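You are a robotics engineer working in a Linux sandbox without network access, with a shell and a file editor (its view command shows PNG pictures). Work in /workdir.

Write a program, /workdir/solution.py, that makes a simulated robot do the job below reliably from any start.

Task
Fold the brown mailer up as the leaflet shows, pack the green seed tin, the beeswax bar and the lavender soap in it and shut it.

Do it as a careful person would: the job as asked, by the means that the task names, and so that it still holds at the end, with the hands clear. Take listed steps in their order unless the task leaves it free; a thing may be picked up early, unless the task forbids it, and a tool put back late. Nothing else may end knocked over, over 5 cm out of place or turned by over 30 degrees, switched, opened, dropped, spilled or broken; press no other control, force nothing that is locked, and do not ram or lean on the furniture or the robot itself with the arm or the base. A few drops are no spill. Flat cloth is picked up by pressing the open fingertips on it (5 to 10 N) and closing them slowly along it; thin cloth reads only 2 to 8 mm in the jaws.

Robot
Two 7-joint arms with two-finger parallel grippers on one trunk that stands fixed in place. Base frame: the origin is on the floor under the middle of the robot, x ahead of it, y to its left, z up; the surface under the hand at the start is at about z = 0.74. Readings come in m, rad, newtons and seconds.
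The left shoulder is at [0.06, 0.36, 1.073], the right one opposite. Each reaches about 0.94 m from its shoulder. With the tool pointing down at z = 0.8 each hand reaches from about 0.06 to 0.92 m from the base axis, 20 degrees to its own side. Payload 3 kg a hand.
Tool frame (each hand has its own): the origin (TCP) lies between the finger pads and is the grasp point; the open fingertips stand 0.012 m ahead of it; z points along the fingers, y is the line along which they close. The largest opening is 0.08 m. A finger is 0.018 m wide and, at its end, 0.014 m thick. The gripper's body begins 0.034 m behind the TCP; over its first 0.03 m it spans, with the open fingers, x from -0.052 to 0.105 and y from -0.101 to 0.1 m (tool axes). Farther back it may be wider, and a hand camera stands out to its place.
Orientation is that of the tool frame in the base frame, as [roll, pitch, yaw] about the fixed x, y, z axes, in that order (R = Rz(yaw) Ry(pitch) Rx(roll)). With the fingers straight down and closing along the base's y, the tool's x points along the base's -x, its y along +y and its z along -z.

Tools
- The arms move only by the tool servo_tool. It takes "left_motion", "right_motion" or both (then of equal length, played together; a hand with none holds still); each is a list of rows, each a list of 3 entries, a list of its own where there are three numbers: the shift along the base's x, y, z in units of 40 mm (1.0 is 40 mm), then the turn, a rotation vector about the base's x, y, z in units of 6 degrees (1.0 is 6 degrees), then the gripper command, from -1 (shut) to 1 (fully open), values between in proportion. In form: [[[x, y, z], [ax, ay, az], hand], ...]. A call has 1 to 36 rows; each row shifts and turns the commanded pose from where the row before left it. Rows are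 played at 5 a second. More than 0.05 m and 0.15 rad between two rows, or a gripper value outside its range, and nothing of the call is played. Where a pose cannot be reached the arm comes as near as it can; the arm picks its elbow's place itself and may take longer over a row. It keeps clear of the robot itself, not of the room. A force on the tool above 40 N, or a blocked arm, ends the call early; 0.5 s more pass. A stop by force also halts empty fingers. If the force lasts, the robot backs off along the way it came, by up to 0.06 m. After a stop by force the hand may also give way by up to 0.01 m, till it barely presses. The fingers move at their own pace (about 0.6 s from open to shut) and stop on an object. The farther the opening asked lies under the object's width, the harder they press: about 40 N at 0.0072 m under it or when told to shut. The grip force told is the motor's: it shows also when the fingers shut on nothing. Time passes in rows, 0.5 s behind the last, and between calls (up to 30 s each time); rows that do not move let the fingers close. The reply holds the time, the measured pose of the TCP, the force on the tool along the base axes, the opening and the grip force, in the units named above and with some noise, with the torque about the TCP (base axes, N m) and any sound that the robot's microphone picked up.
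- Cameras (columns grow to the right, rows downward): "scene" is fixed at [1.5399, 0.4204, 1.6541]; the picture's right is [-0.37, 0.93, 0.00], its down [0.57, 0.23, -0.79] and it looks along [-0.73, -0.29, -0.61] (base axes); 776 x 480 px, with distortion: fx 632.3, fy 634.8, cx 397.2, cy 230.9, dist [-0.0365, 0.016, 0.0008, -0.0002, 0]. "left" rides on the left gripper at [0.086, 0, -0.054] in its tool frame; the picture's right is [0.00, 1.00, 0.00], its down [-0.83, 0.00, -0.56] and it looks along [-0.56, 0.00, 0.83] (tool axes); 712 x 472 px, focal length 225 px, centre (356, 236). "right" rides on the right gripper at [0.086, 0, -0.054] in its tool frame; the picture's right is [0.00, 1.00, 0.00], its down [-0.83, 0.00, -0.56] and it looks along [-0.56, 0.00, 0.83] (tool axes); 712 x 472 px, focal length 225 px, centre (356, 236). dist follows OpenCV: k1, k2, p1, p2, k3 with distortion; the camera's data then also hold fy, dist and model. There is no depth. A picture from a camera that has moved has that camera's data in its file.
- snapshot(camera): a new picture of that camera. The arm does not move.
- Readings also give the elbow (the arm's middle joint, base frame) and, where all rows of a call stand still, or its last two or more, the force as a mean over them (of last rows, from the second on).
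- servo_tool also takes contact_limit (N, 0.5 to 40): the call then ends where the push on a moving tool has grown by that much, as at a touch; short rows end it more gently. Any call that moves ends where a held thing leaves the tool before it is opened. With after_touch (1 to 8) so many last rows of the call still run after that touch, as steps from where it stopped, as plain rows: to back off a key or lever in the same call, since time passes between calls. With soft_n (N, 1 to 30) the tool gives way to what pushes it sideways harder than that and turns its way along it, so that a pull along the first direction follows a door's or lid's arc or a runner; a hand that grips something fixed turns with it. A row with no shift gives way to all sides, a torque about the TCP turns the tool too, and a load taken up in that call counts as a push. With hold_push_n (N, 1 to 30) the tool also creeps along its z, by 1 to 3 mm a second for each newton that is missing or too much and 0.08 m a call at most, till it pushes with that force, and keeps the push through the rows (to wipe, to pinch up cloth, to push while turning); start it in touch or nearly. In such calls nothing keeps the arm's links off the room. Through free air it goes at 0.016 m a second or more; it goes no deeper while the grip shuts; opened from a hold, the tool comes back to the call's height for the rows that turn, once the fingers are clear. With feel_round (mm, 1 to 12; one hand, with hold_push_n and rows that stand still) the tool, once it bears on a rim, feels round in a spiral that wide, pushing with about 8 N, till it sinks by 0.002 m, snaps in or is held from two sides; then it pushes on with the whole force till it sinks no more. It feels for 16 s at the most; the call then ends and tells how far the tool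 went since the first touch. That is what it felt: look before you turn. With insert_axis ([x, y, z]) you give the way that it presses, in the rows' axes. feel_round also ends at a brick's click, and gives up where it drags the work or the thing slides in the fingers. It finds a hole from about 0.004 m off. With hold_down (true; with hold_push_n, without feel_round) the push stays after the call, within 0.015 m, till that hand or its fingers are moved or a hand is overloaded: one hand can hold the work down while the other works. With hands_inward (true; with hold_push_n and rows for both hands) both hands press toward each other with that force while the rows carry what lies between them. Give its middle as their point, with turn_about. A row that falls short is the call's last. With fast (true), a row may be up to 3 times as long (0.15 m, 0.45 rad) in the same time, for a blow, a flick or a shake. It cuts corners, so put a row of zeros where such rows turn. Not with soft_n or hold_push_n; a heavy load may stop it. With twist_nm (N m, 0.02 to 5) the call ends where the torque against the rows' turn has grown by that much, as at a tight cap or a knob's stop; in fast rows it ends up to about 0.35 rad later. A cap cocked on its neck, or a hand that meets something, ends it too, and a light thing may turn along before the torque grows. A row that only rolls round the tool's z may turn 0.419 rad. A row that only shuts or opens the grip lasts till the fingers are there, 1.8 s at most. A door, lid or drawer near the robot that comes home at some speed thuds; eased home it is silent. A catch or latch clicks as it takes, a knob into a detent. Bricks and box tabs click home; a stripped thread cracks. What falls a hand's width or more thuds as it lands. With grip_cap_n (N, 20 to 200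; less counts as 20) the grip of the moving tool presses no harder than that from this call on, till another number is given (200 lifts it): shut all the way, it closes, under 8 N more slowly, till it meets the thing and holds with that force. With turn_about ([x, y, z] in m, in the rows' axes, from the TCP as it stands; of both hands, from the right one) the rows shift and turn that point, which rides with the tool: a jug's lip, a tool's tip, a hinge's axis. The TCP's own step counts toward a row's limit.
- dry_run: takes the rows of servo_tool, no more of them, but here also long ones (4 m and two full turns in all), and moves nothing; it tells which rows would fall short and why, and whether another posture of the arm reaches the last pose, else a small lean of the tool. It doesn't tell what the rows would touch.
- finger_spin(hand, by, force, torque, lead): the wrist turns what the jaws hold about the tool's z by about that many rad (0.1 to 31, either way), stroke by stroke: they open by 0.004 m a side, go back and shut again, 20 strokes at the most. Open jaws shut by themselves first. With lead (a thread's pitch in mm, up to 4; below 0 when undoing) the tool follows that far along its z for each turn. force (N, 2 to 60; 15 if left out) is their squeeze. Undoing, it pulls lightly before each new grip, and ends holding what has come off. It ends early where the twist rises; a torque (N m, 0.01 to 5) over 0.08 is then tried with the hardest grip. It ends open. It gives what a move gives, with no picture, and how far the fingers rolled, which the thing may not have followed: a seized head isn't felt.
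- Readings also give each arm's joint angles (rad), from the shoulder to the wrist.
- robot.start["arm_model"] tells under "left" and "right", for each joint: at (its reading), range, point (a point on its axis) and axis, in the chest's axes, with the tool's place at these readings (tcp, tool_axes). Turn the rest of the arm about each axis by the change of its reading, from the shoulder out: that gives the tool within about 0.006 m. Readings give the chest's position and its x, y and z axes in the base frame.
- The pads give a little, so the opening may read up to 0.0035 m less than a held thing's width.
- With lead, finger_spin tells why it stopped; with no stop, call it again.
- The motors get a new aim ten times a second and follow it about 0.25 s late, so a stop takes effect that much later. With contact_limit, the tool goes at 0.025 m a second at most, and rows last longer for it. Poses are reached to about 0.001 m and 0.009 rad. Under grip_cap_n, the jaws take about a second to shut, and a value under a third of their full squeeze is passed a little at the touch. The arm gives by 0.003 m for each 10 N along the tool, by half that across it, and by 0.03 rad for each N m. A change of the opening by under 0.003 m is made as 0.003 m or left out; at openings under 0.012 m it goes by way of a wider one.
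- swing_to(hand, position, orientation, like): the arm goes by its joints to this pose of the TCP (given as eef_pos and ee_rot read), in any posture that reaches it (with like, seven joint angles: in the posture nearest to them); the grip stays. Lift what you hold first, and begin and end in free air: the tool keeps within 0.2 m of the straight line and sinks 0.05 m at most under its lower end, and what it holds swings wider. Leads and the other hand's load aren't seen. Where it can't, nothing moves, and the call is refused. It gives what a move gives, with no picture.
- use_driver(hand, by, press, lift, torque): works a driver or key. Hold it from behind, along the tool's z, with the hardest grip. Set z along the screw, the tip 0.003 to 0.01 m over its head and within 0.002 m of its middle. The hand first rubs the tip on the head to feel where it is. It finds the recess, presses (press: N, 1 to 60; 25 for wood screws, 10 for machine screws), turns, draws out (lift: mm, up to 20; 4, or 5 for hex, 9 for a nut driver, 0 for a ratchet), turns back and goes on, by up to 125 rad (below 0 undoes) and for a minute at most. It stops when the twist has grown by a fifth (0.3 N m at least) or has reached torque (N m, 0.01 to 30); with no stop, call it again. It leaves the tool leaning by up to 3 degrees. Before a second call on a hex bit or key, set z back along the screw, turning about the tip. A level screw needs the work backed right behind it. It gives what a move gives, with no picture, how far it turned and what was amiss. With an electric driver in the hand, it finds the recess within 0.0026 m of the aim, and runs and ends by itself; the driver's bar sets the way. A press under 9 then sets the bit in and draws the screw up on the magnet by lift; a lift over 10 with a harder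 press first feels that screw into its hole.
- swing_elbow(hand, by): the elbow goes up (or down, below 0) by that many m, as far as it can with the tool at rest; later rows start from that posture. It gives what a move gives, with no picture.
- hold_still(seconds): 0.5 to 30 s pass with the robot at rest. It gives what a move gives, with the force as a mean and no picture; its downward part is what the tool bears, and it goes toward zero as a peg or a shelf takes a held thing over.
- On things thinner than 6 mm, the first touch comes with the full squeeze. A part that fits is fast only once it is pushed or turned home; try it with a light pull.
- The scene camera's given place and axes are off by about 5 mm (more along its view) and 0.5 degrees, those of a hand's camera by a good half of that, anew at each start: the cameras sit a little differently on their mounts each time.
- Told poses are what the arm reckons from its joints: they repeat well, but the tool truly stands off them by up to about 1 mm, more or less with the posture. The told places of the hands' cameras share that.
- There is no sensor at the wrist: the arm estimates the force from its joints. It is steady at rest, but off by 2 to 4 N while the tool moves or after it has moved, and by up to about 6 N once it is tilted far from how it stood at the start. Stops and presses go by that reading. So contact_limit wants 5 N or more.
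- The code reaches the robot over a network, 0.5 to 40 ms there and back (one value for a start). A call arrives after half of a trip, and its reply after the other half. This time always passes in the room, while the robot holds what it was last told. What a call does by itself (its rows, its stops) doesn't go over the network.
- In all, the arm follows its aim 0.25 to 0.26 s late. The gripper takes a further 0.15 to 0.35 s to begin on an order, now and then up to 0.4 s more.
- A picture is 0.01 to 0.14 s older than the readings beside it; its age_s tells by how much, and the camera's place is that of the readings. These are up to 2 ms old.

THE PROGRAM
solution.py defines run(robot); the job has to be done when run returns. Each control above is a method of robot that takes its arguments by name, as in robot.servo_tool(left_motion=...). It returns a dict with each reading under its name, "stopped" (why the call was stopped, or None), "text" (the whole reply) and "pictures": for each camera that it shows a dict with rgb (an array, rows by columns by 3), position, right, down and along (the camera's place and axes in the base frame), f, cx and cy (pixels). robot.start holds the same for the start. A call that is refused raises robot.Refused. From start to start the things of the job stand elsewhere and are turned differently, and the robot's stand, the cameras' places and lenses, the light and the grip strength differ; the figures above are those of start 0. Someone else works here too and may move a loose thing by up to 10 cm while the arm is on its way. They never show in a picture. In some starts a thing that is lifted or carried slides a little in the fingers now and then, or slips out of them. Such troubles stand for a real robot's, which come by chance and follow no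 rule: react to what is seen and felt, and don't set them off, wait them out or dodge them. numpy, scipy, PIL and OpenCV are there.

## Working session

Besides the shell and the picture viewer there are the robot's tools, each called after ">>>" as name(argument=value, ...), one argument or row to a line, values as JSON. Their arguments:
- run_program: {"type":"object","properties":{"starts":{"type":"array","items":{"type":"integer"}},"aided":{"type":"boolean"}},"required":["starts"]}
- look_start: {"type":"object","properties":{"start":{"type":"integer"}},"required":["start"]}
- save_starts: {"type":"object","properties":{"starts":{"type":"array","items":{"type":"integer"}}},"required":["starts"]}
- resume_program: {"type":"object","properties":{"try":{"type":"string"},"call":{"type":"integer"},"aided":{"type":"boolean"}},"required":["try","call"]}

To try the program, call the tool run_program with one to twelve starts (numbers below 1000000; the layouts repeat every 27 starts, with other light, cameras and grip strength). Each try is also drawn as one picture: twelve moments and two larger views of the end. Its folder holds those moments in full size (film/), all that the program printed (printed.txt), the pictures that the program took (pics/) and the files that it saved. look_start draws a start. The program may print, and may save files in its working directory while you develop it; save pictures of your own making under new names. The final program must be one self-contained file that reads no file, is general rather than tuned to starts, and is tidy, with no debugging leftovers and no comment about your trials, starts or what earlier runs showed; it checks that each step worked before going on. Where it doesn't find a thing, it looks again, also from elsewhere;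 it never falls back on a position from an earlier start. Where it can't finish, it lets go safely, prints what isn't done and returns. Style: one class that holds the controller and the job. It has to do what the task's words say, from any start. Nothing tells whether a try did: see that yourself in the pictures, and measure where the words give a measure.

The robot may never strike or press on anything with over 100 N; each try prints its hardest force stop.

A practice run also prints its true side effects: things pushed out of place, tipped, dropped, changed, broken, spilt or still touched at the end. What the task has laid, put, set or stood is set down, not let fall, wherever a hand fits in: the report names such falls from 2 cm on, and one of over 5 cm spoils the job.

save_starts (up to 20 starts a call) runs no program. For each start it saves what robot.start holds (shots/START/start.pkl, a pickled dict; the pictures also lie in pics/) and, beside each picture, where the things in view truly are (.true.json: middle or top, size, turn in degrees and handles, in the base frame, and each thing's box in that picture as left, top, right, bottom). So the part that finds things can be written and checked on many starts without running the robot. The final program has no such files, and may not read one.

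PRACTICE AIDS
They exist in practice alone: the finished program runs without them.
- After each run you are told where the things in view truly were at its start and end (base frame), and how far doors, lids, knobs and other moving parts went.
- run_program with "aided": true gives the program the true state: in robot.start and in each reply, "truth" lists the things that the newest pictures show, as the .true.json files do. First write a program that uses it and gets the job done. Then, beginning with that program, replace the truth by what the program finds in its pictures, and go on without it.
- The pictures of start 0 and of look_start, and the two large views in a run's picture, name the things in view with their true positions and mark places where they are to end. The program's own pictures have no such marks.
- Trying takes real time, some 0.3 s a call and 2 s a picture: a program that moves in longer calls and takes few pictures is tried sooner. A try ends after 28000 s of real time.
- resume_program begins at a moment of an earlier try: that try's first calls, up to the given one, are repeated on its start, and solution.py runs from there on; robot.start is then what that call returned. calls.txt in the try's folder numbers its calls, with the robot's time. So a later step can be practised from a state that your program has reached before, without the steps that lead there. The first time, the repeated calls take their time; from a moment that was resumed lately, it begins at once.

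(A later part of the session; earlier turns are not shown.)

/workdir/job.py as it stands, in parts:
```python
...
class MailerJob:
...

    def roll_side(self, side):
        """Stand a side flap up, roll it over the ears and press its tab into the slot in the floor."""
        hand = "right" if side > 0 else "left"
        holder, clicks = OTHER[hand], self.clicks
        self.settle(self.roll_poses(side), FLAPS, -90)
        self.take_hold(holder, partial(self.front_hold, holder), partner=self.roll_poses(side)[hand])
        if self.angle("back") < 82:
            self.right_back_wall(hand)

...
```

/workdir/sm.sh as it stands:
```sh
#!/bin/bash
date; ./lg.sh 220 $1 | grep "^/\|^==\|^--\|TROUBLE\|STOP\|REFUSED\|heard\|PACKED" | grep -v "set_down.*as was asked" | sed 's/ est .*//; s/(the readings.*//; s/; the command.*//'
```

```bash
cd /workdir; for s in 0 116; do echo "#### $s"; awk '/== step 8/{f=1} f' runs/086_start$s/log.txt | grep -E "roll_side|^--|^==|TROUBLE|LOOK" | grep -v "take_hold\|travel" | sed -E 's/<tried:[0-9]+//; s/tinX.*//; s/roll_side/rs/g; s/ \(the readings.*//' | cut -c1-190 | awk '/tripped/{g=1} g'; done | head -130
```

```text
#### 0
TROUBLE RuntimeError('tripped at gap 42') grip:1996<rs:1664
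-- locking the left wall: fw=87 bw=85 lid=-22 rfe=98 rbe=97 lfe=89 lbe=89 low=88 lwt=95 liw=38 x=616 y=71 yaw=-91 
  391 LOOK review:937<recover:1855<recover:1998 2s [208, 15] moved [-0.3  0.5  0.1] bw=85 low=72 lwt=17 liw=13 ERR [ 1.   1.2 -0. ] lfe=12 low=20 lwt=-39 liw=-6
  401 679s rs:1658 l [-200.7   -0.2   80.9] e[-0.3 -0.2 -0.3] F[-1.   0.1  1.5] g0.6  
  402 680s rs:1659 l [-213.2    0.6   82.5] e[0.1 0.6 0.2] F[ 0.6 -0.6  1.7] g78.1  
  403 681s grip:452<grip:1993<rs:1659 l [-213.2    0.6   82.6] e[0.1 0.6 0.3] F[ 0.6 -0.5  1.6] g78.1  
  404 685s rs:1659 l [-105.2    0.4   66.2] e[-0.7  0.4  1.2] F[-0.2  0.2  2.4] g78.0 low=73 lwt=68 liw=22 
  405 687s rs:1660 l [-85.6  -0.1  56.3] e[ 0.  -0.1  0.5] F[-1.4 -0.8  1.8] g54.0 lbe=87 lwt=79 liw=28 
  406 689s rs:1661 l [-70.4  -0.   54.3] e[-0.3 -0.   0.7] F[-1.9  0.4  2.2] g54.0 bw=84 lbe=88 low=85 lwt=74 liw=26 
  407 690s insist:1690<rs:1663 l [-71.1  -0.2  41.7] e[-0.5 -0.2  1. ] F[-1.1 -0.9  3.7] g54.0 lbe=91 lwt=81 liw=36 
  408 691s grip:452<grip:1993<rs:1664 l [-70.7  -0.3  41.7] e[-0.  -0.3  1. ] F[-0.3 -0.9  2.3] g51.1 lbe=88 
  409 692s insist:1690<rs:1663 l [-76.   -0.2  31.2] e[-0.5 -0.2  1.2] F[0.3 1.1 1.9] g51.2 low=87 lwt=86 liw=47 
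  410 693s grip:452<grip:1993<rs:1664 l [-75.2  -0.4  30.9] e[ 0.3 -0.4  0.9] F[0.9 0.7 1.4] g42.4 liw=49 
  411 694s insist:1690<rs:1663 l [-80.8  -0.3  25.1] e[-0.3 -0.3  1.1] F[ 2.2 -0.   2.2] g42.4 lwt=94 liw=52 
  412 695s grip:452<grip:1993<rs:1664 l [-80.5  -0.3  24.9] e[ 0.  -0.3  0.9] F[2.2 0.3 1.2] g32.5 liw=57 [o88.6 t94.1 i57.2 x58.03 z10.36] 
  413 696s insist:1690<rs:1663 l [-85.3  -0.1  21.9] e[-0.3 -0.1  0.9] F[1.  1.2 2.1] g32.5 low=89 liw=65 [o88.9 t94.7 i64.7 x65.56 z6.65] 
  414 697s grip:452<grip:1993<rs:1664 l [-83.9  -0.4  22. ] e[ 1.1 -0.4  1. ] F[ 2.3 -0.2  2.3] g23.0 liw=70 y=71 [o89.0 t92.8 i69.7 x68.57 z5.79] 
  415 698s insist:1690<rs:1663 l [-85.8  -1.   22. ] e[ 2.7 -1.   1. ] F[ 6.4 -0.7  2.3] g23.4  [o89.0 t92.8 i69.7 x68.57 z5.79] 
  416 699s grip:452<grip:1993<rs:1664 l [-86.8  -0.2  22.5] e[ 1.7 -0.2  1.5] F[ 4.2 -0.4  1.9] g16.8 lwt=79 liw=90 [o89.0 t78.8 i90.2 x75.22 z5.78] 
  417 700s insist:1690<rs:1666 l [-87.3  -0.1  22.5] e[ 3.2 -0.1  1.5] F[ 6.7 -1.   2.1] g16.2 liw=92 [o89.0 t77.8 i92.1 x76.16 z5.72] 
  418 701s insist:1690<rs:1667 l [-87.    0.7  20.8] e[3.5 0.7 8.8] F[ 5.6 -4.2 15.9] g16.5  [o89.0 t77.7 i92.3 x76.26 z5.71] 
  419 703s grip:452<grip:1993<rs:1669 l [-89.4   1.2  18.6] e[1.1 1.2 6.6] F[ 0.9 -0.5 12.4] g9.4 lwt=75 liw=106 [o89.8 t74.6 i105.6 x86.86 z4.96] 
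  420 704s grip:452<grip:1993<rs:1669 l [-89.3   1.2  18.5] e[1.2 1.2 6.5] F[ 1.6  0.2 13.1] g9.2  [o89.8 t74.8 i105.5 x86.95 z4.93] 
  421 705s grip:452<grip:1993<rs:1669 l [-89.3   1.2  18.5] e[1.2 1.2 6.5] F[ 1.8 -1.6 11.5] g9.2  [o89.8 t75.5 i104.8 x86.93 z4.85] 
  422 706s insist:1690<rs:1670 l [-89.2   1.3  18.4] e[ 1.3  1.3 13.4] F[-1.3 -6.5 28.8] g9.2  [o89.8 t75.9 i104.4 x86.92 z4.80] 
  423 708s grip:452<grip:1993<rs:1671 l [-88.2   1.   18.3] e[ 2.3  1.  13.3] F[-0.5  0.2  0.4] g24.4 lwt=78 liw=101 [o89.6 t78.1 i101.1 x85.72 z4.58] 
  424 711s rs:1673 l [-88.6  -0.3  85.7] e[-0.6 -0.3  0.7] F[-0.3 -0.5  1.5] g24.4 lwt=82 liw=97 heard: click [o89.5 t82.1 i97.1 x85.63 z4.12] 
  425 712s grip:452<grip:1993<rs:1674 l [-88.6  -0.3  85.8] e[-0.6 -0.3  0.8] F[-0.2 -0.5  1.4] g0.0  
  427 714s let_go:479<rs:1677 r [ 81.5 -56.1  81.2] e[ 0.5 -0.3 -0. ] F[ 1.  -1.4 -0.1] g30.0  
  429 717s rs:1678 l [-88.6  -0.3  68.7] e[-0.6 -0.3  0.7] F[-0.6  0.6  2.5] g0.0 bw=88 
  430 720s rs:1680 l [-87.2   0.2  60.9] e[0.8 0.2 7.9] F[-1.9 -5.  19. ] g0.0 fw=88 lwt=90 liw=89 
  431 721s rs:1684 l [-88.7  -0.2 100.5] e[-0.7 -0.2  0.5] F[0.3 0.4 0.8] g0.0  [o89.5 t90.3 i89.0 x85.66 z3.13] 
  436 LOOK review:937<rs:1685 1s [250, 250, 206] moved [ 0.8 -1.5 -1.1] low=90 ERR [ 1.1  1.3 -0.1] 
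-- locking the left wall: fw=88 bw=88 lid=-22 rfe=98 rbe=96 lfe=90 lbe=90 low=90 lwt=90 liw=89 x=616 y=70 yaw=-93 
== ok locking the left wall tries 2 real 333s
== step 9 locking the right wall at call 436
  448 LOOK look:926<rs:1644 1s [194, 194] moved [-0.2  0.6  0.7]  ERR [ 0.5  0.7 -0.1] 
  449 740s rs:1646 l [-62.7 -51.5  44.1] e[0.4 0.  0.2] F[ 0. -1.  2.] g2.9 | r [231.7 -22.5  38.4] e[ 0.1 -0.5 -0.9] F[ 1.3 -0.8 -0.2] g0.0 y=72 tilt=10 
  450 744s rs:1648 l [-56.1 -51.1  37.7] e[-0.1  0.4 -0.3] F[-2.  -1.1  1.6] g2.9 | r [171.1 -22.5  81. ] e[ 0.1 -0.5 -0.8] F[ 1.9 -1.7  0.2] g0.0 row=45 rwt=10 riw=9 tilt=0 
  451 748s rs:1651 r [55.4 -0.1 71.2] e[ 0.1 -0.1 -0.4] F[ 2.1 -1.   2.4] g0.0 row=91 rwt=67 riw=12 yaw=-91 
  452 754s wait:455<rs:1652 l [-56.1 -51.   37.7] e[-0.1  0.6 -0.3] F[-0.2 -0.9  1.4] g2.9 | r [55.3 -0.4 71.7] e[-0.  -0.4  0.1] F[ 1.6 -1.5  2.2] g0.0 riw=10 
  453 757s rs:1653 r [174.4  -1.   90.1] e[-0.8 -1.  -0.3] F[-0.3 -1.8  0.4] g0.0 row=51 rwt=37 riw=2 
  454 758s rs:1654 r [201.   -0.4  84.3] e[-0.6 -0.4 -0.5] F[ 0.5 -2.4  0.5] g54.0  
  455 759s grip:452<grip:1993<rs:1654 r [201.   -0.4  84.2] e[-0.6 -0.4 -0.6] F[ 0.6 -2.4  0.5] g54.0  
  456 763s rs:1654 r [84.9 -0.9 70.1] e[-0.2 -0.9  0.6] F[ 2.7 -1.3  1.6] g54.0 row=91 rwt=63 riw=7 
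  457 765s rs:1661 r [69.8 -0.4 54.6] e[-0.2 -0.4  1. ] F[ 1.8 -0.   1.5] g54.0 rwt=83 riw=9 
  458 766s insist:1690<rs:1663 r [70.2 -0.6 41.1] e[-0.4 -0.6  0.4] F[ 2.1 -0.5  1.8] g54.0 rwt=98 riw=11 
  459 767s grip:452<grip:1993<rs:1664 r [70.  -0.7 41.5] e[-0.6 -0.7  0.8] F[ 1.2 -0.5  1.3] g51.2  
  460 768s insist:1690<rs:1663 r [75.4 -0.1 31.2] e[-0.1 -0.1  1.2] F[ 0.7 -0.1  4.2] g51.2 riw=29 
  461 769s grip:452<grip:1993<rs:1664 r [74.9 -0.4 30.5] e[-0.6 -0.4  0.5] F[-0.7 -0.2  3.2] g42.4 riw=32 y=70 
  462 770s insist:1690<rs:1663 r [79.8 -0.2 24.1] e[-0.7 -0.2  0.1] F[-0.1 -0.9  3.6] g42.3 rfe=96 rbe=95 riw=43 
  463 772s grip:452<grip:1993<rs:1664 r [79.4 -0.4 24.2] e[-1.1 -0.4  0.2] F[-1.1 -1.   2.5] g32.6 riw=48 
  464 772s insist:1690<rs:1663 r [84.3 -0.3 21.7] e[-0.7 -0.3  0.7] F[-1.1 -0.7  2. ] g32.8 rfe=94 rbe=94 riw=56 [o90.3 t98.8 i55.5 x60.70 z7.46] 
  465 774s grip:452<grip:1993<rs:1664 r [84.4 -0.  21.3] e[-0.6 -0.   0.3] F[-0.5 -0.2  1.6] g23.0 rfe=89 rbe=89 row=89 riw=64 [o89.0 t97.3 i63.5 x66.94 z5.80] 
  466 774s insist:1690<rs:1663 r [85.8 -0.7 21.8] e[-2.7 -0.7  0.8] F[-3.6 -0.6  1. ] g22.8  [o89.0 t97.3 i63.5 x66.94 z5.80] 
  467 776s grip:452<grip:1993<rs:1664 r [89.4  0.3 22. ] e[0.9 0.3 1. ] F[2.  0.4 1.2] g14.4 rwt=70 riw=106 y=72 [o89.6 t69.9 i105.7 x82.27 z5.71] STOP stopped in row 1 (right hand): the hel
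TROUBLE RuntimeError('tripped at gap 15') grip:1996<rs:1664
-- locking the right wall: fw=89 bw=89 lid=-22 rfe=90 rbe=90 row=90 rwt=70 riw=106 lfe=90 lbe=90 low=90 lwt=90 liw=89 x=616 y=72 yaw=-92 
  482 LOOK review:937<recover:1855<recover:1998 2s [192, 133] moved [ 0.9 -0.4  0.1] bw=89 row=59 ERR [1.4 0.7 0.1] rfe=8 rbe=8 row=-30 rwt=-73 riw=-99
  492 812s rs:1658 r [200.2   0.   81.6] e[-0.2  0.   0.4] F[ 0.8 -1.   0.9] g0.0 row=52 
  493 812s rs:1659 r [213.7  -0.8  83.1] e[ 0.3 -0.8  0.8] F[-0.5 -0.   1. ] g78.0  
  494 813s grip:452<grip:1993<rs:1659 r [213.5  -0.7  83. ] e[ 0.1 -0.7  0.7] F[-0.6  0.1  0.9] g78.0  
  495 817s rs:1659 r [105.1  -0.5  65.5] e[ 0.5 -0.5  0.4] F[ 0.8 -0.8  1.6] g78.0  
  496 819s rs:1660 r [88.1  0.7 58.7] e[2.5 0.7 2.9] F[ 5.9 -2.2  7.7] g59.6 row=66 rwt=17 riw=86 
  497 821s rs:1661 r [70.7  0.8 61. ] e[0.6 0.8 7.4] F[ 3.7 -3.8 13.5] g59.4 row=84 rwt=-10 riw=98 [o84.0 t-10.1 i97.8 x42.50 z73.95] 
  498 823s insist:1690<rs:1663 r [71.6  0.6 43.7] e[0.9 0.6 2.9] F[ 4.  -0.7  6.9] g56.3 rwt=-8 riw=117 [o82.8 t-8.4 i116.6 x44.12 z54.93] 
  499 824s grip:452<grip:1993<rs:1664 r [71.9  0.6 43.7] e[1.2 0.6 2.9] F[ 4.3 -0.6  5.8] g54.9 rwt=-22 riw=129 [o83.3 t-21.8 i129.3 x45.01 z54.60] 
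  500 826s insist:1690<rs:1663 r [76.2  0.8 40.3] e[ 0.7  0.8 10.3] F[ 4.1 -6.8 20.3] g54.5 row=81 rwt=-19 riw=135 [o81.0 t-18.6 i134.6 x48.77 z48.41] 
  501 827s grip:452<grip:1993<rs:1664 r [76.1  0.9 40.4] e[ 0.6  0.9 10.4] F[ 2.6 -4.3 20.6] g52.8 rwt=-36 riw=150 [o81.9 t-35.7 i149.8 x49.15 z48.36] 
  502 828s insist:1690<rs:1663 r [76.3  1.  40.4] e[-4.2  1.  16.4] F[-3.5 -6.5 29.8] g52.8  [o81.9 t-34.7 i149.1 x49.15 z48.15] 
TROUBLE RuntimeError('the right hand is held back') move:431<go:435<work:439<insist:1690<rs:1663
-- locking the right wall: fw=90 bw=89 lid=-22 rfe=89 rbe=89 row=82 rwt=-35 riw=149 lfe=90 lbe=90 low=90 lwt=90 liw=89 x=614 y=71 yaw=-92 
  517 LOOK review:937<recover:1855<recover:1998 3s [173, 174, 196] moved [-0.6  0.5 -0.2] bw=88 row=49 rwt=111 ERR [ 0.8  0.7 -0.1] rfe=4 rwt=112 riw=-86
  527 866s rs:1658 r [200.5   0.7  81.9] e[0.1 0.7 0.7] F[ 1.2 -0.3  1.7] g0.0  
  528 867s rs:1659 r [212.8   0.3  82.8] e[-0.5  0.3  0.5] F[ 1.6 -0.3  1.6] g77.8  
  529 868s grip:452<grip:1993<rs:1659 r [213.1   0.3  82.5] e[-0.2  0.3  0.2] F[ 1.4 -0.3  1.5] g77.8  
  530 871s rs:1659 r [104.3   0.9  65.7] e[-0.3  0.9  0.7] F[ 1.3 -0.9  0.8] g77.8 rwt=6 
  531 874s rs:1660 r [85.9  0.8 56.2] e[0.3 0.8 0.4] F[ 2.  -1.2  0.2] g54.0 row=72 riw=83 
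  532 875s rs:1661 r [70.2  0.8 54.5] e[0.1 0.8 0.9] F[ 3.8 -1.5  3.6] g54.2 row=88 rwt=-4 riw=79 [o87.5 t-3.8 i79.2 x39.81 z82.89] 
  533 877s insist:1690<rs:1663 r [71.1  0.6 40.8] e[0.4 0.6 0. ] F[ 2.9 -0.2  2.1] g54.0 row=85 [o84.8 t-3.8 i79.2 x43.75 z85.18] 
  534 878s grip:452<grip:1993<rs:1664 r [71.2  0.6 40.8] e[0.5 0.6 0. ] F[ 3.  -0.2  1.9] g51.2 row=87 [o86.7 t-3.8 i79.2 x40.97 z83.59] 
  535 879s insist:1690<rs:1663 r [76.1  0.6 30.8] e[0.6 0.6 0.8] F[ 0.5 -0.6  0.8] g51.2 row=82 rwt=4 riw=84 [o81.8 t3.8 i84.5 x43.59 z75.48] 
  536 880s grip:452<grip:1993<rs:1664 r [77.3  0.8 30.5] e[1.8 0.8 0.5] F[3.6 0.1 1.1] g43.8 row=83 rwt=-22 riw=111 [o83.3 t-21.5 i110.7 x44.44 z72.55] 
  537 881s insist:1690<rs:1663 r [81.1  1.  26.2] e[0.6 1.  2.2] F[ 3.  -0.6  5.1] g42.7 row=78 rwt=-15 [o78.2 t-14.8 i112.1 x49.03 z68.87] 
  538 882s grip:452<grip:1993<rs:1664 r [86.6  2.3 23.1] e[ 6.1  2.3 -0.9] F[10.7  0.1  2.1] g36.7 row=70 rwt=-42 riw=146 y=75 [o69.5 t-41.6 i145.8 x60.67 z65.24] 
  539 883s insist:1690<rs:1663 r [90.3  2.4 21.8] e[5.3 2.4 0.8] F[ 9.6 -0.1  4.2] g35.6 row=65 rwt=-37 [o65.0 t-37.4 i145.7 x64.93 z63.84] 
  540 884s grip:452<grip:1993<rs:1664 r [92.2  3.  20.4] e[ 7.2  3.  -0.6] F[13.9  0.4  2.2] g34.2 row=61 rwt=-42 riw=153 y=77 [o61.3 t-42.1 i152.8 x68.85 z62.49] 
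  541 885s insist:1690<rs:1663 r [95.2  2.3 19.2] e[ 6.7  2.3 -1.8] F[12.4  1.8  0.7] g33.2 row=59 [o58.6 t-40.7 i153.9 x71.29 z61.17] 
  542 886s grip:452<grip:1993<rs:1664 r [95.2  2.2 19.2] e[ 6.7  2.2 -1.8] F[12.8  1.4  0.8] g33.2  [o58.6 t-40.7 i153.9 x71.29 z61.17] 
  543 887s insist:1690<rs:1666 r [95.6  2.4 19.2] e[ 5.1  2.4 -1.8] F[10.6  0.6  0.6] g33.2 y=75 [o58.5 t-40.7 i153.9 x71.40 z61.20] 
  544 888s insist:1690<rs:1667 r [95.7  2.8 18.9] e[5.2 2.8 6.9] F[12.7 -3.5 13.6] g33.2 rwt=-38 [o58.1 t-38.4 i152.1 x71.65 z61.11] 
  545 890s grip:452<grip:1993<rs:1669 r [95.6  3.  18.7] e[5.1 3.  6.7] F[12.7 -3.  14.7] g33.3 rwt=-36 riw=150 [o57.9 t-35.8 i149.9 x71.69 z61.08] 
  546 891s grip:452<grip:1993<rs:1669 r [95.6  3.1 18.6] e[5.1 3.1 6.6] F[12.2 -2.4 13. ] g33.3  [o57.9 t-36.4 i150.4 x71.73 z61.11] 
  547 892s grip:452<grip:1993<rs:1669 r [95.5  3.3 18.6] e[5.  3.3 6.6] F[12.  -1.8 12.4] g33.0 rwt=-38 riw=152 [o57.9 t-37.8 i151.6 x71.82 z61.15] 
  548 893s insist:1690<rs:1670 r [95.2  3.6 18.6] e[ 4.7  3.6 13.6] F[16.2 -6.9 28.9] g33.0 rwt=-40 riw=154 x=616 [o57.9 t-40.5 i153.9 x71.99 z61.23] 
  549 895s grip:452<grip:1993<rs:1671 r [94.9  4.  18.5] e[ 4.4  4.  13.5] F[16.1 -6.3 27.6] g32.6 rbe=87 rwt=-45 riw=158 [o58.0 t-45.1 i157.8 x72.14 z61.34] 
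  550 897s rs:1673 r [94.1  1.9 80.8] e[ 6.1  1.9 -4.2] F[ 9.9  2.9 -7. ] g34.2 rfe=87 row=46 rwt=-48 riw=156 y=67 tilt=19 [o45.6 t-47.6 i155.6 x87.57 z67.78] 
  551 898s grip:452<grip:1993<rs:1674 r [94.1  1.9 81. ] e[ 6.1  1.9 -4. ] F[10.   2.7 -6.5] g34.2  
  553 900s let_go:479<rs:1677 l [-79.6 -50.5  80.4] e[ 1.4 -0.2 -0.9] F[ 4.   1.1 -0.6] g29.8 rwt=-39 y=88 tilt=6 [o89.5 t90.2 i89.1 x85.66 z3.15] 
  555 904s let_go:483<rs:1677 l [-75.4 -50.1  67.4] e[-19.4   0.9  29.4] F[-1.5 -2.   1.4] g2.9 rfe=85 rwt=-41 riw=157 y=80 tilt=10 STOP stopped in row 4 (left hand): the force on the tool c
  557 908s let_go:479<rs:1677 l [-79.1 -50.3  81.6] e[ 1.9 -0.   0.3] F[-0.   0.2  1.2] g30.0 fw=88 rfe=83 rbe=83 row=44 
  559 912s let_go:483<rs:1677 l [-74.8 -50.1  71.3] e[-18.8   0.8  33.3] F[-0.1 -1.1  1.4] g2.9 rwt=-42 riw=159 y=75 tilt=13 STOP stopped in row 3 (left hand): the force on the tool changed 
  561 915s let_go:479<rs:1677 l [-80.  -50.6  81.7] e[ 1.  -0.4  0.4] F[ 0.6 -0.4  0.5] g30.0  
  563 918s let_go:483<rs:1677 l [-75.1 -50.7  70.7] e[-19.1   0.3  32.7] F[-1.2 -0.1  0.9] g2.7 bw=87 row=42 y=68 tilt=15 STOP stopped in row 4 (left hand): the force on the tool changed by 
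  565 922s let_go:479<rs:1677 l [-79.6 -50.5  81.7] e[ 1.4 -0.2  0.4] F[1.3 0.2 0.9] g29.5  
  567 925s rs:1678 r [101.5   2.2  60.4] e[13.5  2.2 -7.6] F[ 3.3 -1.   2.1] g31.2  
  568 927s rs:1680 r [105.1   4.   46.6] e[17.1  4.  -6.4] F[13.3 -0.6  6.5] g31.2 rfe=86 rbe=86 row=47 x=618 y=67 tilt=9 [o47.2 t-41.3 i157.8 x82.56 z60.60] 
TROUBLE RuntimeError('the right hand is held back') move:431<go:435<work:439<rs:1680
-- locking the right wall: fw=88 bw=88 lid=-22 rfe=86 rbe=86 row=47 rwt=-41 riw=158 lfe=90 lbe=90 low=90 lwt=90 liw=89 x=618 y=67 yaw=-92 tilt=9 
  583 LOOK review:937<recover:1855<recover:1998 2s [217, 180] moved [ 6.5 -1.5 -0.9] bw=88 row=48 rwt=26 riw=64 ERR [ 0.8  1.2 -0.3] row=-4 rwt=28 riw=-24
== FAILED locking the right wall tries 4 real 418s
#### 116
TROUBLE RuntimeError('tripped at gap 42') grip:1996<rs:1664
-- locking the left wall: fw=85 bw=85 lid=-21 rfe=96 rbe=97 lfe=91 lbe=91 low=89 lwt=94 liw=39 x=615 y=177 yaw=-94 
  360 LOOK review:937<recover:1855<recover:1998 2s [237, 59] moved [ 1.3 -0.1  0.1] bw=85 low=80 lwt=7 liw=7 ERR [-0.7 -0.1 -0. ] lfe=10 low=28 lwt=-48 liw=-13
  370 648s rs:1658 l [-200.4   -0.1   81.6] e[ 0.  -0.1  0.4] F[ 1.8  0.7 -0.7] g0.0 bw=84 
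  371 649s rs:1659 l [-213.7   -0.1   82.7] e[-0.4 -0.1  0.4] F[ 2.4 -0.4 -2.5] g78.0  
  372 650s grip:452<grip:1993<rs:1659 l [-213.6    0.    82.7] e[-0.3  0.   0.4] F[ 2.5 -0.4 -2.5] g78.0  
  373 653s rs:1659 l [-104.    -0.3   64.8] e[ 0.5 -0.3 -0.2] F[-0.1 -0.7 -0.5] g78.0 low=73 lwt=68 liw=23 
  374 656s rs:1660 l [-85.2   0.2  56.4] e[0.4 0.2 0.6] F[ 1.7 -0.7 -1.9] g54.1 lbe=86 low=71 lwt=78 liw=29 
  375 657s rs:1661 l [-70.5   0.6  54.1] e[-0.4  0.6  0.5] F[ 1.2 -1.9 -0.9] g54.1 lbe=88 low=84 lwt=73 liw=27 
  376 658s insist:1690<rs:1663 l [-71.    0.3  41.5] e[-0.3  0.3  0.8] F[-0.6 -0.7  1.3] g54.1 lbe=90 lwt=77 liw=40 
  377 660s grip:452<grip:1993<rs:1664 l [-70.9   0.3  41.7] e[-0.2  0.3  1. ] F[-0.4 -0.2  0.1] g51.4 lbe=88 
  378 661s insist:1690<rs:1663 l [-75.2   0.9  30.9] e[0.3 0.9 0.9] F[ 0.7 -1.6  0.7] g51.3 low=87 lwt=83 liw=49 
  379 662s grip:452<grip:1993<rs:1664 l [-75.    0.5  31.2] e[0.5 0.5 1.2] F[ 1.2 -1.2 -0.8] g42.4 liw=51 
  380 663s insist:1690<rs:1663 l [-80.6   0.7  24.8] e[-0.1  0.7  0.8] F[ 1.6 -0.6  0.3] g42.4 lwt=92 liw=54 
  381 664s grip:452<grip:1993<rs:1664 l [-80.3   0.7  24.9] e[0.2 0.7 0.9] F[ 2.1 -0.5 -0.9] g32.7 low=89 liw=58 [o88.6 t92.5 i58.4 x57.67 z10.75] 
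  382 665s insist:1690<rs:1663 l [-84.4   1.   21.9] e[0.6 1.  0.9] F[ 2.5 -0.8 -1.4] g32.7 liw=65 [o88.8 t92.8 i65.3 x64.31 z7.42] 
  383 666s grip:452<grip:1993<rs:1664 l [-84.    0.4  21.5] e[1.  0.4 0.5] F[ 3.5 -0.8 -0.7] g22.1 liw=71 y=176 [o88.9 t91.6 i71.4 x69.06 z5.82] 
```

```bash
cd /workdir; for s in 116 40; do echo "#### $s"; awk '/== step 8/{f=1} f' runs/086_start$s/log.txt | grep -E "roll_side|^--|^==|TROUBLE|LOOK" | grep -v "take_hold\|travel" | sed -E 's/<tried:[0-9]+//; s/tinX.*//; s/roll_side/rs/g; s/ \(the readings.*//; s/grip:452<grip:1993/grip/' | cut -c1-210 | grep -B9 -A3 "force on the tool passed" | head -40; done; echo; echo "final push forces:"; grep -hE "insist:[0-9]+<roll_side:(1670|1661)" runs/08[56]*/log.txt | sed -E 's/<tried:[0-9]+//' | cut -c1-170 | grep -E "e\[ ?-?[0-9. -]+ 1[0-9]\.[0-9]?\]"
```

```text
#### 116
  403 694s rs:1684 l [-88.2   0.3  99.9] e[-0.2  0.3 -0.1] F[-1.  -2.5 -2.6] g0.0 lfe=90 lbe=92 low=52 lwt=48 liw=64 [o52.0 t47.8 i63.8 x70.85 z69.93] 
  408 LOOK review:937<rs:1685 1s [241, 248, -51] moved [ 0.7  1.  -2.4] low=44 ERR [-0.6  0.3 -0.3] low=-8 lwt=43 liw=30
-- locking the left wall: fw=85 bw=84 lid=-20 rfe=96 rbe=97 lfe=90 lbe=92 low=52 lwt=48 liw=64 x=616 y=178 yaw=-96 
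  418 713s rs:1658 l [-200.4    0.1   81.3] e[-0.1  0.1  0.1] F[ 1.7 -0.9 -1.1] g0.0  
  419 714s rs:1659 l [-213.3    0.2   82.7] e[-0.   0.2  0.4] F[ 0.9 -0.8 -1.2] g77.5  
  420 715s grip<rs:1659 l [-213.3    0.1   82.7] e[0.  0.1 0.4] F[ 0.9 -0.9 -1.1] g77.5 bw=83 
  421 718s rs:1659 l [-104.8   -0.4   65.7] e[-0.2 -0.4  0.7] F[-0.6  1.  -0.6] g77.5  
  422 721s rs:1660 l [-87.    0.4  58.3] e[-1.4  0.4  2.5] F[-5.1 -1.9  4. ] g59.8 low=64 lwt=15 liw=89 
  423 722s rs:1661 l [-74.    0.4  62.5] e[-3.9  0.4  8.9] F[-7.2 -8.3 16.2] g59.8 low=78 lwt=1 x=618 [o77.5 t0.7 i89.6 x49.21 z76.80] 
  424 724s insist:1690<rs:1663 l [-73.1   0.7  55.7] e[-2.4  0.7 15. ] F[-2.3 -0.7 -1.4] g59.2 liw=98 [o77.5 t0.4 i98.5 x48.02 z68.41] STOP stopped in row 4 (left hand): the force on the tool passed its limit a
TROUBLE RuntimeError('stopped in row 4 (left hand): the force on the tool passed its limit at 44 N
-- locking the left wall: fw=84 bw=83 lid=-20 rfe=96 rbe=97 lfe=90 lbe=92 low=78 liw=98 x=618 y=174 yaw=-99 
  439 LOOK review:937<recover:1855<recover:1998 3s [333, 329, -67] moved [ 1.4 -4.3 -2.7] bw=82 low=42 lwt=-9 liw=103 ERR [-1.1  0.1 -0.2] low=-10 lwt=-27 liw=39
== FAILED locking the left wall tries 4 real 456s
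#### 40
-- locking the left wall: fw=87 bw=85 lid=-21 rfe=97 rbe=98 lfe=89 lbe=89 low=89 lwt=72 liw=101 x=615 y=92 yaw=-92 
  356 LOOK review:937<recover:1855<recover:1998 2s [239, 245] moved [-0.7  0.2  0.1] bw=84 low=89 lwt=96 liw=7 ERR [0.3 0.7 0. ] lfe=9 lwt=24 liw=-94
  366 649s rs:1658 l [-199.9   -1.    81.7] e[ 0.4 -1.   0.5] F[-0.  -2.1  0.7] g0.0 low=52 liw=60 
  367 650s rs:1659 l [-212.9   -0.2   81.9] e[ 0.5 -0.2 -0.4] F[ 0.2 -1.7  0.9] g77.7  
  368 651s grip<rs:1659 l [-212.7   -0.3   82.3] e[ 0.7 -0.3 -0. ] F[ 0.6 -1.3  1.6] g77.7  
  369 654s rs:1659 l [-105.1   -0.7   65.2] e[-0.5 -0.7  0.2] F[-0.9 -0.4  0.8] g77.7 lbe=88 
  370 657s rs:1660 l [-87.2  -0.5  58.2] e[-1.6 -0.5  2.3] F[-2.6 -1.6  4.8] g60.3 low=63 lwt=20 liw=87 
  371 658s rs:1661 l [-72.5  -0.4  62.8] e[-2.4 -0.4  9.2] F[-8.  -7.9 20.9] g60.0 low=78 lwt=4 [o78.4 t4.3 i88.1 x47.20 z74.18] 
  372 660s insist:1690<rs:1663 l [-76.    1.1  58.1] e[-5.4  1.1 17.4] F[-2.1 -0.7  4. ] g60.0 low=74 lwt=15 liw=89 x=617 y=88 [o74.0 t14.6 i89.1 x50.10 z66.41] STOP stopped in row 4 (left hand): the force on t
TROUBLE RuntimeError('stopped in row 4 (left hand): the force on the tool passed its limit at 42 N
-- locking the left wall: fw=87 bw=84 lid=-21 rfe=97 rbe=98 lfe=89 lbe=88 low=74 lwt=15 liw=89 x=617 y=88 yaw=-94 
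  387 LOOK review:937<recover:1855<recover:1998 2s [287, 276] moved [ 2.8 -2.9 -2. ] bw=83 low=50 lwt=38 liw=49 ERR [ 0.8  0.8 -0.3] lfe=8 lwt=13 liw=-10
  397 697s rs:1658 l [-200.1   -0.3   81.3] e[ 0.3 -0.3  0.1] F[-0.5 -0.5  1.3] g0.0  

final push forces:
  372 647s insist:1681<roll_side:1661 l [-90.6   1.5  16.9] e[-0.1  1.5 11.9] F[ 0.4 -8.5 28.2] g9.2  [o89.9 t73.1 i107.1 x86.91 z5.12] 
  328 602s insist:1681<roll_side:1661 l [-90.4   1.7  16.5] e[ 0.1  1.7 11.5] F[ 0.5 -7.9 23.7] g9.3  [o89.7 t79.6 i100.8 x86.93 z4.38] 
  347 608s insist:1681<roll_side:1661 l [-90.3   1.   15.9] e[ 0.2  1.  10.9] F[ 0.8 -8.1 26.5] g9.3  [o89.9 t81.0 i99.5 x87.00 z4.19] 
  399 684s insist:1681<roll_side:1661 r [90.3  2.  17.3] e[-0.2  2.  12.3] F[ 4.  -5.  20.6] g9.3 row=90 rwt=77 riw=104 [o90.2 t76.8 i103.5 x86.89 z4.65] 
  422 706s insist:1690<roll_side:1670 l [-89.2   1.3  18.4] e[ 1.3  1.3 13.4] F[-1.3 -6.5 28.8] g9.2  [o89.8 t75.9 i104.4 x86.92 z4.80] 
  548 893s insist:1690<roll_side:1670 r [95.2  3.6 18.6] e[ 4.7  3.6 13.6] F[16.2 -6.9 28.9] g33.0 rwt=-40 riw=154 x=616 [o57.9 t-40.5 i153.9 x71.99 z61.23] 
  392 676s insist:1690<roll_side:1670 l [-90.5   1.3  16.1] e[-0.   1.3 11.1] F[  1.4 -11.2  22.5] g9.2  [o90.0 t69.3 i110.8 x86.95 z5.54] 
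  418 725s insist:1690<roll_side:1670 l [-88.2   0.2  15.3] e[ 2.3  0.2 10.3] F[  1.5 -10.4  21.2] g9.6  [o89.7 t81.0 i99.4 x86.90 z4.21] 
  505 856s insist:1690<roll_side:1670 r [89.5  1.5 16.6] e[-1.   1.5 11.6] F[ 8.5 -8.4 23.2] g9.3  [o90.0 t72.6 i107.6 x86.92 z5.16] 
  382 664s insist:1690<roll_side:1670 l [-90.2   1.   17.5] e[ 0.3  1.  12.5] F[ 2.2 -9.2 27.1] g9.2  [o89.9 t73.0 i107.2 x86.91 z5.13] 
  374 647s insist:1690<roll_side:1670 l [-90.1   1.7  17.1] e[ 0.4  1.7 12.1] F[-0.2 -7.5 26.8] g9.3  [o89.8 t74.3 i105.9 x86.87 z4.99] 
  509 850s insist:1690<roll_side:1670 r [95.5  2.6 17.2] e[ 5.   2.6 12.2] F[17.5 -5.  21.4] g32.6 rwt=-40 riw=154 [o56.3 t-39.7 i153.8 x73.53 z61.13] 
```

```bash
cd /workdir; awk '/== step 8/{f=1} f' runs/086_start116/log.txt | sed -E 's/<tried:[0-9]+//; s/tinX.*//; s/roll_side/rs/g; s/ \(the readings.*//; s/grip:452<grip:1993/grip/' | cut -c1-220 | awk '$1>=384 && $1<=403'; echo; for s in 0 62 66 40; do echo "## $s"; grep -E "roll_side:(1666|1667|1669|1670|1671|1673|1680|1684)" runs/086_start$s/log.txt | sed -E 's/<tried:[0-9]+//; s/roll_side/rs/g; s/grip:452<grip:1993/grip/; s/ e\[[^]]*\]//' | cut -c1-170 | grep -E "rs:(1670|1671|1673|1680|1684)" | grep -v "^.*[[]o[45][0-9].*i15"; done
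```

```text
  384 666s insist:1690<rs:1663 l [-85.2   0.1  21.5] e[3.3 0.1 0.5] F[ 7.  -1.8 -0.1] g22.3  [o88.9 t91.6 i71.4 x69.06 z5.82] 
  385 667s grip<rs:1664 l [-87.2   0.1  22.1] e[1.3 0.1 1.1] F[ 4.4 -0.3 -1. ] g15.9 lwt=76 liw=94 [o89.1 t76.3 i94.4 x77.01 z5.72] 
  386 669s insist:1690<rs:1666 l [-88.3   0.1  21.9] e[2.2 0.1 0.9] F[ 1.3 -0.8 -2.3] g15.0 lwt=73 liw=100 [o89.3 t73.1 i100.0 x79.58 z5.68] STOP stopped in row 1 (left hand): the held thing left the tool; the commanded 
  387 670s insist:1690<rs:1666 l [-89.4  -0.1  21.7] e[ 1.1 -0.1  0.7] F[ 3.3 -1.7 -0.3] g15.1 y=178 [o89.3 t73.1 i100.0 x79.58 z5.68] 
  388 671s insist:1690<rs:1667 l [-88.8   0.9  16. ] e[1.7 0.9 4. ] F[ 4.8 -4.2  7.2] g15.1  [o89.3 t73.1 i100.0 x79.58 z5.68] 
  389 672s grip<rs:1669 l [-89.1   1.2  15.9] e[1.4 1.2 3.9] F[ 3.  -3.1  8. ] g14.3 liw=101 [o89.4 t72.4 i101.4 x80.32 z5.65] 
  390 674s grip<rs:1669 l [-89.3   1.1  16. ] e[1.2 1.1 4. ] F[ 3.5 -2.3  7.4] g13.7  [o89.4 t71.9 i102.4 x80.85 z5.65] 
  391 675s grip<rs:1669 l [-90.5   1.2  16.2] e[-0.   1.2  4.2] F[ 1.3 -1.2  7.6] g9.2 low=90 lwt=69 liw=111 [o90.0 t68.8 i111.2 x86.87 z5.60] 
  392 676s insist:1690<rs:1670 l [-90.5   1.3  16.1] e[-0.   1.3 11.1] F[  1.4 -11.2  22.5] g9.2  [o90.0 t69.3 i110.8 x86.95 z5.54] 
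  393 678s grip<rs:1671 l [-90.2   1.2  16.2] e[ 0.3  1.2 11.2] F[ 1.9 -1.  -2. ] g24.1 lwt=72 liw=99 [o89.1 t71.5 i99.0 x76.98 z6.31] 
  394 680s rs:1673 l [-88.6   0.5  85.6] e[-0.6  0.5  0.6] F[ 0.4 -3.5 -0.7] g24.1 low=52 lwt=54 liw=62 [o52.0 t54.3 i61.7 x68.97 z65.55] 
  395 682s grip<rs:1674 l [-88.5   0.   85.4] e[-0.5  0.   0.4] F[ 0.4 -3.1 -0.3] g0.0  
  396 683s grip<let_go:478 r [ 54.7 -56.3  37.8] e[-1.3 -0.4 -0.2] F[ 1.4 -0.6 -0.7] g29.8  
  397 684s let_go:479<rs:1677 r [ 79.6 -61.3  80.6] e[-1.3 -0.1 -0.4] F[ 1.1 -0.  -1.2] g29.8  
  398 687s grip<let_go:480 r [ 79.5 -61.3  80.7] e[-1.4 -0.1 -0.3] F[ 1.2 -0.1 -1.1] g0.0  
  399 688s rs:1678 l [-88.4   0.6  68.5] e[-0.4  0.6  0.5] F[-1.  -2.5 -0.6] g0.0  
  400 690s rs:1680 l [-85.9   1.1  61. ] e[2.1 1.1 8. ] F[ 1.6 -7.8 15.4] g0.0 lfe=90 lbe=92 low=54 lwt=46 liw=73 
  401 692s rs:1680 l [-85.3   1.1  60.6] e[ 2.7  1.1 11.1] F[  2.1 -10.4  21.3] g0.0 lfe=92 lbe=94 lwt=43 liw=76 [o55.4 t43.1 i76.0 x66.09 z61.47] 
  402 692s rs:1680 l [-85.1   1.1  60.4] e[ 2.9  1.1 13.9] F[  2.7 -11.7  27.5] g0.0 liw=78 [o55.7 t41.8 i77.5 x65.91 z61.17] 
  403 694s rs:1684 l [-88.2   0.3  99.9] e[-0.2  0.3 -0.1] F[-1.  -2.5 -2.6] g0.0 lfe=90 lbe=92 low=52 lwt=48 liw=64 [o52.0 t47.8 i63.8 x70.85 z69.93] 

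## 0
  422 706s insist:1690<rs:1670 l [-89.2   1.3  18.4] F[-1.3 -6.5 28.8] g9.2  [o89.8 t75.9 i104.4 x86.92 z4.80] 
  423 708s grip<rs:1671 l [-88.2   1.   18.3] F[-0.5  0.2  0.4] g24.4 lwt=78 liw=101 [o89.6 t78.1 i101.1 x85.72 z4.58] 
  424 711s rs:1673 l [-88.6  -0.3  85.7] F[-0.3 -0.5  1.5] g24.4 lwt=82 liw=97 heard: click [o89.5 t82.1 i97.1 x85.63 z4.12] 
  430 720s rs:1680 l [-87.2   0.2  60.9] F[-1.9 -5.  19. ] g0.0 fw=88 lwt=90 liw=89 
  431 721s rs:1684 l [-88.7  -0.2 100.5] F[0.3 0.4 0.8] g0.0  [o89.5 t90.3 i89.0 x85.66 z3.13] 
TROUBLE RuntimeError('the right hand is held back') move:431<go:435<work:439<rs:1680
## 62
  382 664s insist:1690<rs:1670 l [-90.2   1.   17.5] F[ 2.2 -9.2 27.1] g9.2  [o89.9 t73.0 i107.2 x86.91 z5.13] 
  383 666s grip<rs:1671 l [-89.3   0.6  17.4] F[ 1.1 -0.7  0.8] g24.2 lwt=78 liw=101 y=182 [o89.6 t78.0 i101.1 x85.62 z4.59] 
  384 668s rs:1673 l [-88.2  -0.1  85.1] F[ 1.   1.  -0.2] g24.2 lwt=81 liw=98 heard: click [o89.6 t81.0 i98.2 x85.65 z4.24] 
  390 678s rs:1680 l [-87.5  -0.5  60.5] F[ 1.5 -6.8 20.5] g0.0 fw=88 lwt=92 liw=88 
  391 679s rs:1684 l [-88.8  -0.2  99.7] F[-0.6  0.6 -0.3] g0.0  [o89.5 t91.6 i87.6 x85.56 z2.98] 
  521 876s insist:1690<rs:1670 r [89.2  0.7 16. ] F[ 0.3 -6.1 17.3] g9.2  [o90.2 t70.0 i110.1 x86.92 z5.44] 
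  522 878s grip<rs:1671 r [89.   0.7 16.5] F[-1.6 -0.9  2.3] g24.3 rwt=65 riw=104 [o89.2 t65.1 i104.4 x76.25 z7.18] 
  523 880s rs:1673 r [88.6  0.3 85.3] F[ 0.  -1.5 -0.3] g24.2 row=52 rwt=29 riw=67 [o51.9 t29.1 i67.1 x79.74 z83.76] 
  529 889s rs:1680 r [87.7  0.7 59.9] F[ 1.4 -4.6  9.6] g0.0 row=33 rwt=40 riw=88 
  530 890s rs:1680 r [87.5  1.  59.8] F[ 2.4 -3.9 15.6] g0.0 rfe=92 rbe=91 [o32.9 t39.7 i87.5 x88.21 z58.79] 
  531 891s rs:1680 r [87.1  1.  59.8] F[ 4.7 -6.9 20.9] g0.0 rfe=94 rbe=94 [o33.1 t39.7 i87.5 x88.00 z58.78] 
  532 893s rs:1684 r [ 88.9  -0.3 100.6] F[-0.7 -0.2 -2. ] g0.0 row=42 rwt=29 riw=67 [o42.0 t29.0 i67.0 x94.51 z84.57] 
## 66
  374 647s insist:1690<rs:1670 l [-90.1   1.7  17.1] F[-0.2 -7.5 26.8] g9.3  [o89.8 t74.3 i105.9 x86.87 z4.99] 
  375 650s grip<rs:1671 l [-89.6   1.7  17. ] F[0.7 0.2 1.2] g24.3 lwt=75 liw=104 y=171 [o89.7 t74.9 i104.2 x85.71 z4.94] 
  376 652s rs:1673 l [-88.8  -0.   85.3] F[ 0.6 -0.5 -0.4] g24.3 lwt=77 liw=102 [o89.6 t77.3 i101.8 x85.64 z4.68] 
  382 661s rs:1680 l [-87.7   1.   60.6] F[ 0.7 -4.4 15.7] g0.0 bw=88 lwt=88 liw=91 heard: click 
  383 662s rs:1684 l [-88.3   0.1 100.7] F[-0.   0.4  0.7] g0.0  [o89.5 t88.6 i90.7 x85.67 z3.34] 
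## 40
  418 725s insist:1690<rs:1670 l [-88.2   0.2  15.3] F[  1.5 -10.4  21.2] g9.6  [o89.7 t81.0 i99.4 x86.90 z4.21] 
  419 727s grip<rs:1671 l [-87.5   0.1  15.4] F[ 0.2 -0.9  0.4] g24.4  [o89.6 t80.9 i98.3 x85.66 z4.25] 
  420 730s rs:1673 l [-88.3   0.2  85.5] F[-1.1 -0.5  1. ] g24.4  [o89.6 t80.9 i98.3 x85.66 z4.25] 
  426 739s rs:1680 l [-87.2   0.1  60.8] F[ 1.2 -7.7 14.7] g0.0 fw=88 lbe=90 lwt=87 liw=92 
  427 740s rs:1684 l [-88.3  -0.1 100.2] F[-0.7 -1.   0.6] g0.0  [o89.5 t87.0 i92.2 x85.57 z3.53] 
  505 856s insist:1690<rs:1670 r [89.5  1.5 16.6] F[ 8.5 -8.4 23.2] g9.3  [o90.0 t72.6 i107.6 x86.92 z5.16] 
  506 858s grip<rs:1671 r [89.5  1.5 16.5] F[ 1.3 -0.7  0.9] g24.1 rwt=77 riw=102 [o89.7 t77.1 i102.0 x85.64 z4.69] 
  507 860s rs:1673 r [87.7 -0.6 85.7] F[-0.4 -2.3 -0.3] g24.1 rwt=80 riw=99 heard: click [o89.6 t80.5 i98.6 x85.56 z4.30] 
  513 869s rs:1680 r [85.9  0.1 61. ] F[ 2.5 -2.9 15.6] g0.0 rwt=90 riw=89 
  514 870s rs:1684 r [ 87.8  -0.  100.6] F[ 0.9 -1.2 -0.2] g0.0  [o89.5 t90.4 i88.9 x85.66 z3.12] 
```

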